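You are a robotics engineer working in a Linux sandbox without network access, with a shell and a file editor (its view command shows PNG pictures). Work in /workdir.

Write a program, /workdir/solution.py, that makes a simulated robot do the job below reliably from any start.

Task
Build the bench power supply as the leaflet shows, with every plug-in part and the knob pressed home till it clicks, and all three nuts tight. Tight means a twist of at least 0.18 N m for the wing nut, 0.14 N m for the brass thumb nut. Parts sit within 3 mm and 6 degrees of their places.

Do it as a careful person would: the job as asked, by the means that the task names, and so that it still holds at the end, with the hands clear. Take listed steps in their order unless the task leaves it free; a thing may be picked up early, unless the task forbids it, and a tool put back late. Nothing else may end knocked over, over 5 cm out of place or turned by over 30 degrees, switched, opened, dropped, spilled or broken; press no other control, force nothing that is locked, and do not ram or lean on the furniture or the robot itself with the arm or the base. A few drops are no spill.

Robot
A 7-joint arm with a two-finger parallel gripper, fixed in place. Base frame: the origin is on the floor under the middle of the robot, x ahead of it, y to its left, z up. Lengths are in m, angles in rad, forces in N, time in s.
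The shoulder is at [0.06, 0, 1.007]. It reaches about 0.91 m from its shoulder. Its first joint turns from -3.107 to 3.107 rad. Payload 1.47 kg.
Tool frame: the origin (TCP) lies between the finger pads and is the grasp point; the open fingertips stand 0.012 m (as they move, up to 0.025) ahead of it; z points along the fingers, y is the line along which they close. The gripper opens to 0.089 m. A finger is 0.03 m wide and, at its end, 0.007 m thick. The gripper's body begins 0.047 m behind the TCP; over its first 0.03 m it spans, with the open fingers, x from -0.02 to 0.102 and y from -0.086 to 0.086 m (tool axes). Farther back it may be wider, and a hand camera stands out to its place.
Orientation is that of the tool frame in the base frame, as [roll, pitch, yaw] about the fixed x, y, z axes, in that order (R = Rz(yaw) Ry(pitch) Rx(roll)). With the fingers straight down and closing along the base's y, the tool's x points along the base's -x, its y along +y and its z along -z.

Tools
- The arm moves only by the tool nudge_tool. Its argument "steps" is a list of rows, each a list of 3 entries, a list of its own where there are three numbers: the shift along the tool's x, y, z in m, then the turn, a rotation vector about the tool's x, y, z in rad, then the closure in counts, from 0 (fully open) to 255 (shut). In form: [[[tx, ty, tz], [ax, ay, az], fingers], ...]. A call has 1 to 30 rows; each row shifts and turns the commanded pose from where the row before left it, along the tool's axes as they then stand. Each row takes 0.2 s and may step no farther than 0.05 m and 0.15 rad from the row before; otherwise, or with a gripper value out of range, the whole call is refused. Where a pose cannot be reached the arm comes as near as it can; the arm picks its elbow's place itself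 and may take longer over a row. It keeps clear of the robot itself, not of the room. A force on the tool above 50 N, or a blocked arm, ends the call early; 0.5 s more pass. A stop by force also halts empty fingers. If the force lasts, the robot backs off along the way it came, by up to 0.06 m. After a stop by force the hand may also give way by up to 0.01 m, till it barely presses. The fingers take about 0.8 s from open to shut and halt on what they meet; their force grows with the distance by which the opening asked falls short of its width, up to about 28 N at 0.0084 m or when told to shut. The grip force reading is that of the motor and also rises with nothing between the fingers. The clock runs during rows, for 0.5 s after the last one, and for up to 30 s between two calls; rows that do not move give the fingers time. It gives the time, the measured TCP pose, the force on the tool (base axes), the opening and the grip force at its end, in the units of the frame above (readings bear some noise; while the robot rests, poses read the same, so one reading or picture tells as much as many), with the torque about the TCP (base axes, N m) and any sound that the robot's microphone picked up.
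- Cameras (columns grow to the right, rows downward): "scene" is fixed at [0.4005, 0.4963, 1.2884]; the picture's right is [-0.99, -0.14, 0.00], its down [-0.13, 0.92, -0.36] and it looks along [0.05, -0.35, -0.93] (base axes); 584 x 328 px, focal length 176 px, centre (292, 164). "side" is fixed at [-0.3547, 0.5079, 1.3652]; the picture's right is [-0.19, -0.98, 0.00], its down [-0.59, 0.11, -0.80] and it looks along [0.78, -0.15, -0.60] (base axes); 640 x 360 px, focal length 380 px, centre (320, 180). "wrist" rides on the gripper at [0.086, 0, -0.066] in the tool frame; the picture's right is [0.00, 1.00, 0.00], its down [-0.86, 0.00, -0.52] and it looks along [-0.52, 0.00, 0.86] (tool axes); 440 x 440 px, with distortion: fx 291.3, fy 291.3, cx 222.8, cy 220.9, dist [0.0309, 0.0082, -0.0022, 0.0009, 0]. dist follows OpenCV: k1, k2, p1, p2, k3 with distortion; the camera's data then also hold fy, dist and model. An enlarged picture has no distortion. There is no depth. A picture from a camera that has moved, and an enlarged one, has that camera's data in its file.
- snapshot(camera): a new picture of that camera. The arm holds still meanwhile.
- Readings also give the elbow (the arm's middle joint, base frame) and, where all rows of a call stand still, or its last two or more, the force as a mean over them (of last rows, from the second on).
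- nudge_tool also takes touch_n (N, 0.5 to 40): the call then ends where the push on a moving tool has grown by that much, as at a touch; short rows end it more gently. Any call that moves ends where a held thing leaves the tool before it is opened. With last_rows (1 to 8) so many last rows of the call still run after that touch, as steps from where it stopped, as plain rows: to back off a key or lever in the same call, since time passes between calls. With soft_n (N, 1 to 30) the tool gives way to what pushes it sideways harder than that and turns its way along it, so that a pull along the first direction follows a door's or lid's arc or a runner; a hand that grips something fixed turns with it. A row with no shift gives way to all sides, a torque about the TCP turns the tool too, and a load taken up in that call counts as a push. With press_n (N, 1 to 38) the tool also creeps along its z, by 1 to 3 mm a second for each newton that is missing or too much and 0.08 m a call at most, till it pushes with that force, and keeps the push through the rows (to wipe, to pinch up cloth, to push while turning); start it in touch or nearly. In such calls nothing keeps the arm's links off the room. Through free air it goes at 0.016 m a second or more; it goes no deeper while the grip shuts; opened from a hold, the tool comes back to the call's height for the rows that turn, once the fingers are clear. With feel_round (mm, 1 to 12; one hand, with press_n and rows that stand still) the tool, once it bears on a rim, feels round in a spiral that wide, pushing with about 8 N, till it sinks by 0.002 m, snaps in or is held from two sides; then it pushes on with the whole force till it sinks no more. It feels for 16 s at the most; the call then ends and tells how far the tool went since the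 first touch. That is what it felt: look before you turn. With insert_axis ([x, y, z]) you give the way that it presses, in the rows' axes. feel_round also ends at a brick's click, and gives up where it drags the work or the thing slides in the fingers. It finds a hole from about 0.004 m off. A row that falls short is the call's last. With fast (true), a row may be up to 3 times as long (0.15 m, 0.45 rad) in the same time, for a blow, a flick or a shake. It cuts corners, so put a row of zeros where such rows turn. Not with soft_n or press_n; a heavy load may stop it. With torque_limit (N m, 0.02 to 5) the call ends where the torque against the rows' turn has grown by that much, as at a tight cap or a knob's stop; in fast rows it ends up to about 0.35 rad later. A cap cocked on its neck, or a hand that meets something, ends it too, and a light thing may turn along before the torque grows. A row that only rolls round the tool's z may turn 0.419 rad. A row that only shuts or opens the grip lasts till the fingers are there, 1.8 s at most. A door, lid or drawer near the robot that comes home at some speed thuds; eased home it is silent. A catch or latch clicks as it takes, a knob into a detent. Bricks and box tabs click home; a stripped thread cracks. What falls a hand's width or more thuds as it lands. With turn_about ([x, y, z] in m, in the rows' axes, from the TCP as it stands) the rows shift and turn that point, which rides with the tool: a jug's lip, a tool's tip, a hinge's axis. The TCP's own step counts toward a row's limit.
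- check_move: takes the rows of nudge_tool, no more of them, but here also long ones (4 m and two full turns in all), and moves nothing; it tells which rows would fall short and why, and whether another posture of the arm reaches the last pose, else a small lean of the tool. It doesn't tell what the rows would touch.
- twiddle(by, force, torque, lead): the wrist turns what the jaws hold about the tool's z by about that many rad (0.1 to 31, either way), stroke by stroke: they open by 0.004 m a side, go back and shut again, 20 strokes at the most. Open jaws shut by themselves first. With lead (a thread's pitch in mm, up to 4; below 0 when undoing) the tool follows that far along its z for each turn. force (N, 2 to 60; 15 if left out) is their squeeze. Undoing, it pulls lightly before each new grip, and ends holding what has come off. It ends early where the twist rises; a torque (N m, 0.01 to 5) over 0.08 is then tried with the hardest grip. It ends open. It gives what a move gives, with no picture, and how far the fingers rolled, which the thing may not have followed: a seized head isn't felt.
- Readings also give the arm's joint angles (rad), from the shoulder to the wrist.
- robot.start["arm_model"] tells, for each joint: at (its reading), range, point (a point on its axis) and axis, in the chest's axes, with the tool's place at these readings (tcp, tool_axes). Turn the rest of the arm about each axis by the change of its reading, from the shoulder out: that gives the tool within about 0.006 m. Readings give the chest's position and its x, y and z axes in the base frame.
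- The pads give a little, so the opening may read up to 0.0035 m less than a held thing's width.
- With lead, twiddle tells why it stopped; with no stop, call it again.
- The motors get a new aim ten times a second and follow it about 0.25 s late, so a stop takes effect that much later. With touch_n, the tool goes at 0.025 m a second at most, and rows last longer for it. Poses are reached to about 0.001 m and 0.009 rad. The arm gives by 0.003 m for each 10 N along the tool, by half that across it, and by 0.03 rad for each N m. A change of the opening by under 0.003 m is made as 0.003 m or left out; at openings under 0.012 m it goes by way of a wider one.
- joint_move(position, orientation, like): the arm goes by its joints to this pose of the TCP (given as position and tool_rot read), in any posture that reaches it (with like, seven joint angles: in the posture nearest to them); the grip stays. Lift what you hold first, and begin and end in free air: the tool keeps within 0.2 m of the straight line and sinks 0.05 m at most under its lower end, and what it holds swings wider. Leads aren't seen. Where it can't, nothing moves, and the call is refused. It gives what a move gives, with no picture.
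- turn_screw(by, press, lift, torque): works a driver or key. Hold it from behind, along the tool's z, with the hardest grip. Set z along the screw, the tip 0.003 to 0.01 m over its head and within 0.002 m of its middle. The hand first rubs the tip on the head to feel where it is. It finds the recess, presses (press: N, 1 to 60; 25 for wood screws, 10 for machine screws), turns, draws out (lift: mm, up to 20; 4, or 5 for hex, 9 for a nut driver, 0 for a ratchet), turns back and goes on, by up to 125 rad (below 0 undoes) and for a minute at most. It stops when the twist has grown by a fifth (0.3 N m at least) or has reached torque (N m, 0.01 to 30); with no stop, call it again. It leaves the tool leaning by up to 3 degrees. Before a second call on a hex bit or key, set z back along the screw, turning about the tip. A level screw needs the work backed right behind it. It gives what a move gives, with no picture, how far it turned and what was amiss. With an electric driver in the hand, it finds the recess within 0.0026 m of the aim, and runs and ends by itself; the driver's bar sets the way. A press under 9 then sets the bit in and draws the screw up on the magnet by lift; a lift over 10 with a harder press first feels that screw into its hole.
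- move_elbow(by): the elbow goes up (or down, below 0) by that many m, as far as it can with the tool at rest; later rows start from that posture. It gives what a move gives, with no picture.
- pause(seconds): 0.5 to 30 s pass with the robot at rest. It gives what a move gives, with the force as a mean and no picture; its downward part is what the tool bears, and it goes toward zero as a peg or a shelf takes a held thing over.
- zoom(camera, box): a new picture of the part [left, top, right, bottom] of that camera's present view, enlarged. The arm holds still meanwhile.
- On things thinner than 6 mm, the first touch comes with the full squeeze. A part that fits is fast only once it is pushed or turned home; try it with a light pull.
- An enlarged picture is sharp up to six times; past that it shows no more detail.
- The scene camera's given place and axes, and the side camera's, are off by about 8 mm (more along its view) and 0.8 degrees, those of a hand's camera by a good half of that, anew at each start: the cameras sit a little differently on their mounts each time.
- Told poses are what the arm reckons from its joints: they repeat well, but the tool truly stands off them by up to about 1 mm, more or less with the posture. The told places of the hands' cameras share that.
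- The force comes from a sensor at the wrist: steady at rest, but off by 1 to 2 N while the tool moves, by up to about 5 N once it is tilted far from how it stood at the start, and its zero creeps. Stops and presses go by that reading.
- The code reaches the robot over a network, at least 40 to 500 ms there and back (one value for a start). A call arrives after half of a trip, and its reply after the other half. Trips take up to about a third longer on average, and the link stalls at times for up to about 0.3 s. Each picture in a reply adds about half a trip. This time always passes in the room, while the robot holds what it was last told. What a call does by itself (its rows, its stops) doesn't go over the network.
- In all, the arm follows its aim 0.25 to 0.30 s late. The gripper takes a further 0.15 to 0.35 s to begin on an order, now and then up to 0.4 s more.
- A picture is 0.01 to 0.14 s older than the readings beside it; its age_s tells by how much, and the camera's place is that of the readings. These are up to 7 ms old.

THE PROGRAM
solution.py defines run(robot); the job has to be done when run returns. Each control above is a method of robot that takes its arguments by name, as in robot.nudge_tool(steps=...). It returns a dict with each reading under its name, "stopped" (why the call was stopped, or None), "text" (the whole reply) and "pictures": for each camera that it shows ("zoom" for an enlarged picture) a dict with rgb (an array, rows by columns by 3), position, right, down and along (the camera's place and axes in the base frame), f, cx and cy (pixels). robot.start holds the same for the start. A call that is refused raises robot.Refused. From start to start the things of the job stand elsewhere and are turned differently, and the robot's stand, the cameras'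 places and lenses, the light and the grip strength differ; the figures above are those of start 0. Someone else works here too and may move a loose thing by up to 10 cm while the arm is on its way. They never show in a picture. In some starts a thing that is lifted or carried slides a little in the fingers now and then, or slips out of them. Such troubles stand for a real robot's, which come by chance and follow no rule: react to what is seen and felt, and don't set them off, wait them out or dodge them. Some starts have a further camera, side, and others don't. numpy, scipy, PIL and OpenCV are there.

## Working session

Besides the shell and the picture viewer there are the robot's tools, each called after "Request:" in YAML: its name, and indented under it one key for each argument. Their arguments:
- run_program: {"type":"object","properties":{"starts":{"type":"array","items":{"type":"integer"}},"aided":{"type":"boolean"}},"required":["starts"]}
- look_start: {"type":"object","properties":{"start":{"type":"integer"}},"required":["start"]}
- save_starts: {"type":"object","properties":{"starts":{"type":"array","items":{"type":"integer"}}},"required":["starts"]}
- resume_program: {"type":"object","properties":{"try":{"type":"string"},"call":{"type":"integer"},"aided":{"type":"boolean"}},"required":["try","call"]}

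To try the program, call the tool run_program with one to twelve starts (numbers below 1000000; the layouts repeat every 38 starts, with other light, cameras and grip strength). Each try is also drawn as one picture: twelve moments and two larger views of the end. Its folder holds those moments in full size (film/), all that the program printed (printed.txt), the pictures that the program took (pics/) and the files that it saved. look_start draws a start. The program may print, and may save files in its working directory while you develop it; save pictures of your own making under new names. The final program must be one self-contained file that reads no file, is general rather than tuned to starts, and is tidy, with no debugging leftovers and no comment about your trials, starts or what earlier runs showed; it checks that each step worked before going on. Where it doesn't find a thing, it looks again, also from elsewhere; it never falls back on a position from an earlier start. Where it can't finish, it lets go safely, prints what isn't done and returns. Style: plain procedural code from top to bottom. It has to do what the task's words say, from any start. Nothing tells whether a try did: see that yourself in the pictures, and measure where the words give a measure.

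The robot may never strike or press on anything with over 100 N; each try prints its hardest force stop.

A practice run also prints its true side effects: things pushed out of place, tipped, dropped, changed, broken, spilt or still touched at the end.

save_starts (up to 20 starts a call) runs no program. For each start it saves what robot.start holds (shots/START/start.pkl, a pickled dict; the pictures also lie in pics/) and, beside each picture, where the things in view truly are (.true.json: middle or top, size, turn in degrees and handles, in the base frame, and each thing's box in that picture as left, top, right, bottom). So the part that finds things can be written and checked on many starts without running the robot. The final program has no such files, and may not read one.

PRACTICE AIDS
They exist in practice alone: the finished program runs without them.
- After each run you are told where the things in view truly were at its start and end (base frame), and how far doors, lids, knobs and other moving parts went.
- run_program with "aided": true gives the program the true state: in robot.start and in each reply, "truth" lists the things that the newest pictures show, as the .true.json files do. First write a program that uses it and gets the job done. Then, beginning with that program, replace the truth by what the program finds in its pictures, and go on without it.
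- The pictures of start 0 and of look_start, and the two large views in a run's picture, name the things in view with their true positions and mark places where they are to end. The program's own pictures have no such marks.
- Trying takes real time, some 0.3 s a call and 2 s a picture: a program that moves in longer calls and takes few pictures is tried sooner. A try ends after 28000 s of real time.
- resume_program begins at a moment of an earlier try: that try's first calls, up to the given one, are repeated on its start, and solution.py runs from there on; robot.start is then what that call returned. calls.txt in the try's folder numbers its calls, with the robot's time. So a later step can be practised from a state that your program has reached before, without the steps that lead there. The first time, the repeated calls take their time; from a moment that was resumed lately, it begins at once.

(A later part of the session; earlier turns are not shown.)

View /workdir/tmp/t.png

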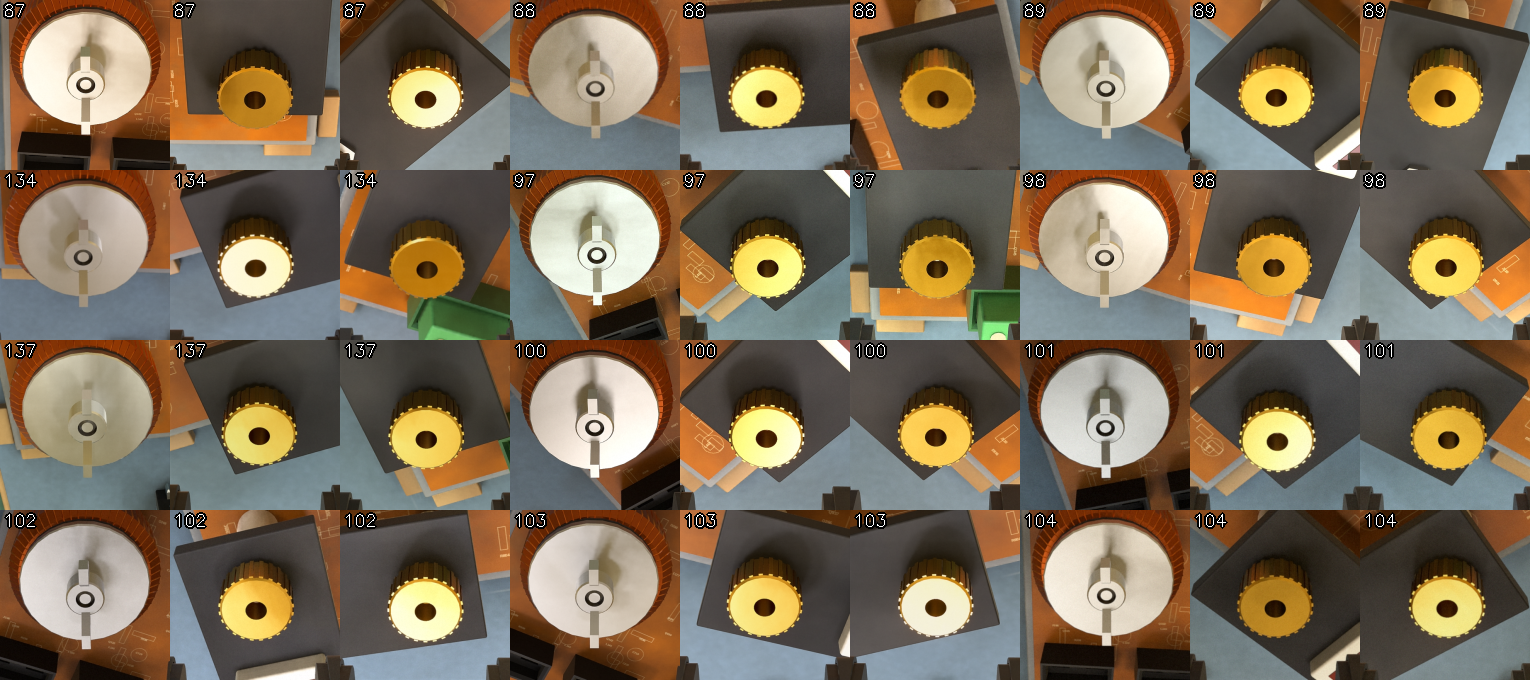

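```bash
cd /workdir; python - <<'EOF'
import cv2,numpy as np,glob,os
s=137
calls=[l.split() for l in open(f'runs/041_start{s}/calls.txt')]
zooms=[int(c[0]) for c in calls if c[-1]=='zoom']
fs=sorted(glob.glob(f'runs/041_start{s}/pics/*_zoom.png'),key=lambda f:int(os.path.basename(f).split('_')[0]))
ims=[]
for z,f in zip(zooms,fs):
    if 264<=z<=320:
        im=cv2.resize(cv2.imread(f),(260,260),interpolation=cv2.INTER_AREA); cv2.putText(im,str(z),(3,16),0,0.55,(0,0,0),3); cv2.putText(im,str(z),(3,16),0,0.55,(0,255,255),1); ims.append(im)
while len(ims)%6: ims.append(ims[0]*0)
cv2.imwrite('tmp/u.png',np.vstack([np.hstack(ims[i:i+6]) for i in range(0,len(ims),6)]))
EOF
```

```text
(no output)
```

```bash
cd /workdir && md5sum solution.py tmp/final_041.py runs/041_*/solution.py | awk '{print $1}' | sort | uniq -c && python -m py_compile solution.py && wc -l solution.py && grep -nE "open\(|imread|imwrite|np\.load|pickle|truth" solution.py; ls -d runs/04* | tail -20; cat runs/041_*137*/printed.txt | head -60
```

```text
     14 cfb1b1ce63561b7bdc89705dcebb4556
2407 solution.py
runs/040_start3
runs/040_start41
runs/040_start56
runs/040_start79
runs/041_start100
runs/041_start101
runs/041_start102
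runs/041_start103
runs/041_start104
runs/041_start134
runs/041_start137
runs/041_start87
runs/041_start88
runs/041_start89
runs/041_start97
runs/041_start98
capacitor: the capacitor met something 4 mm above the plate
While putting the capacitor down: the capacitor met something 35 mm above the plate
white relay: the white relay is not where it was seen
The power supply is built.
```

View /workdir/tmp/u.png

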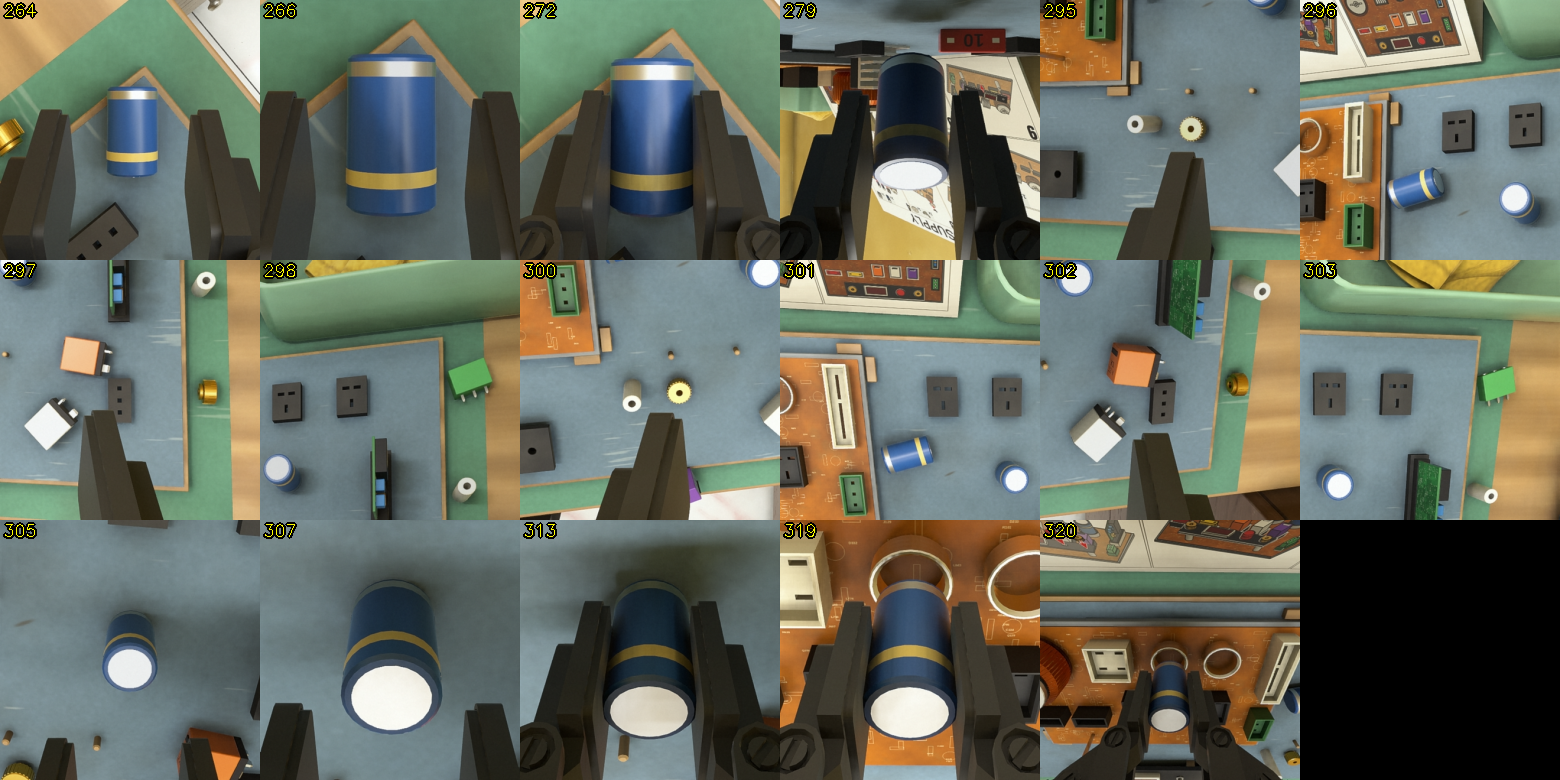

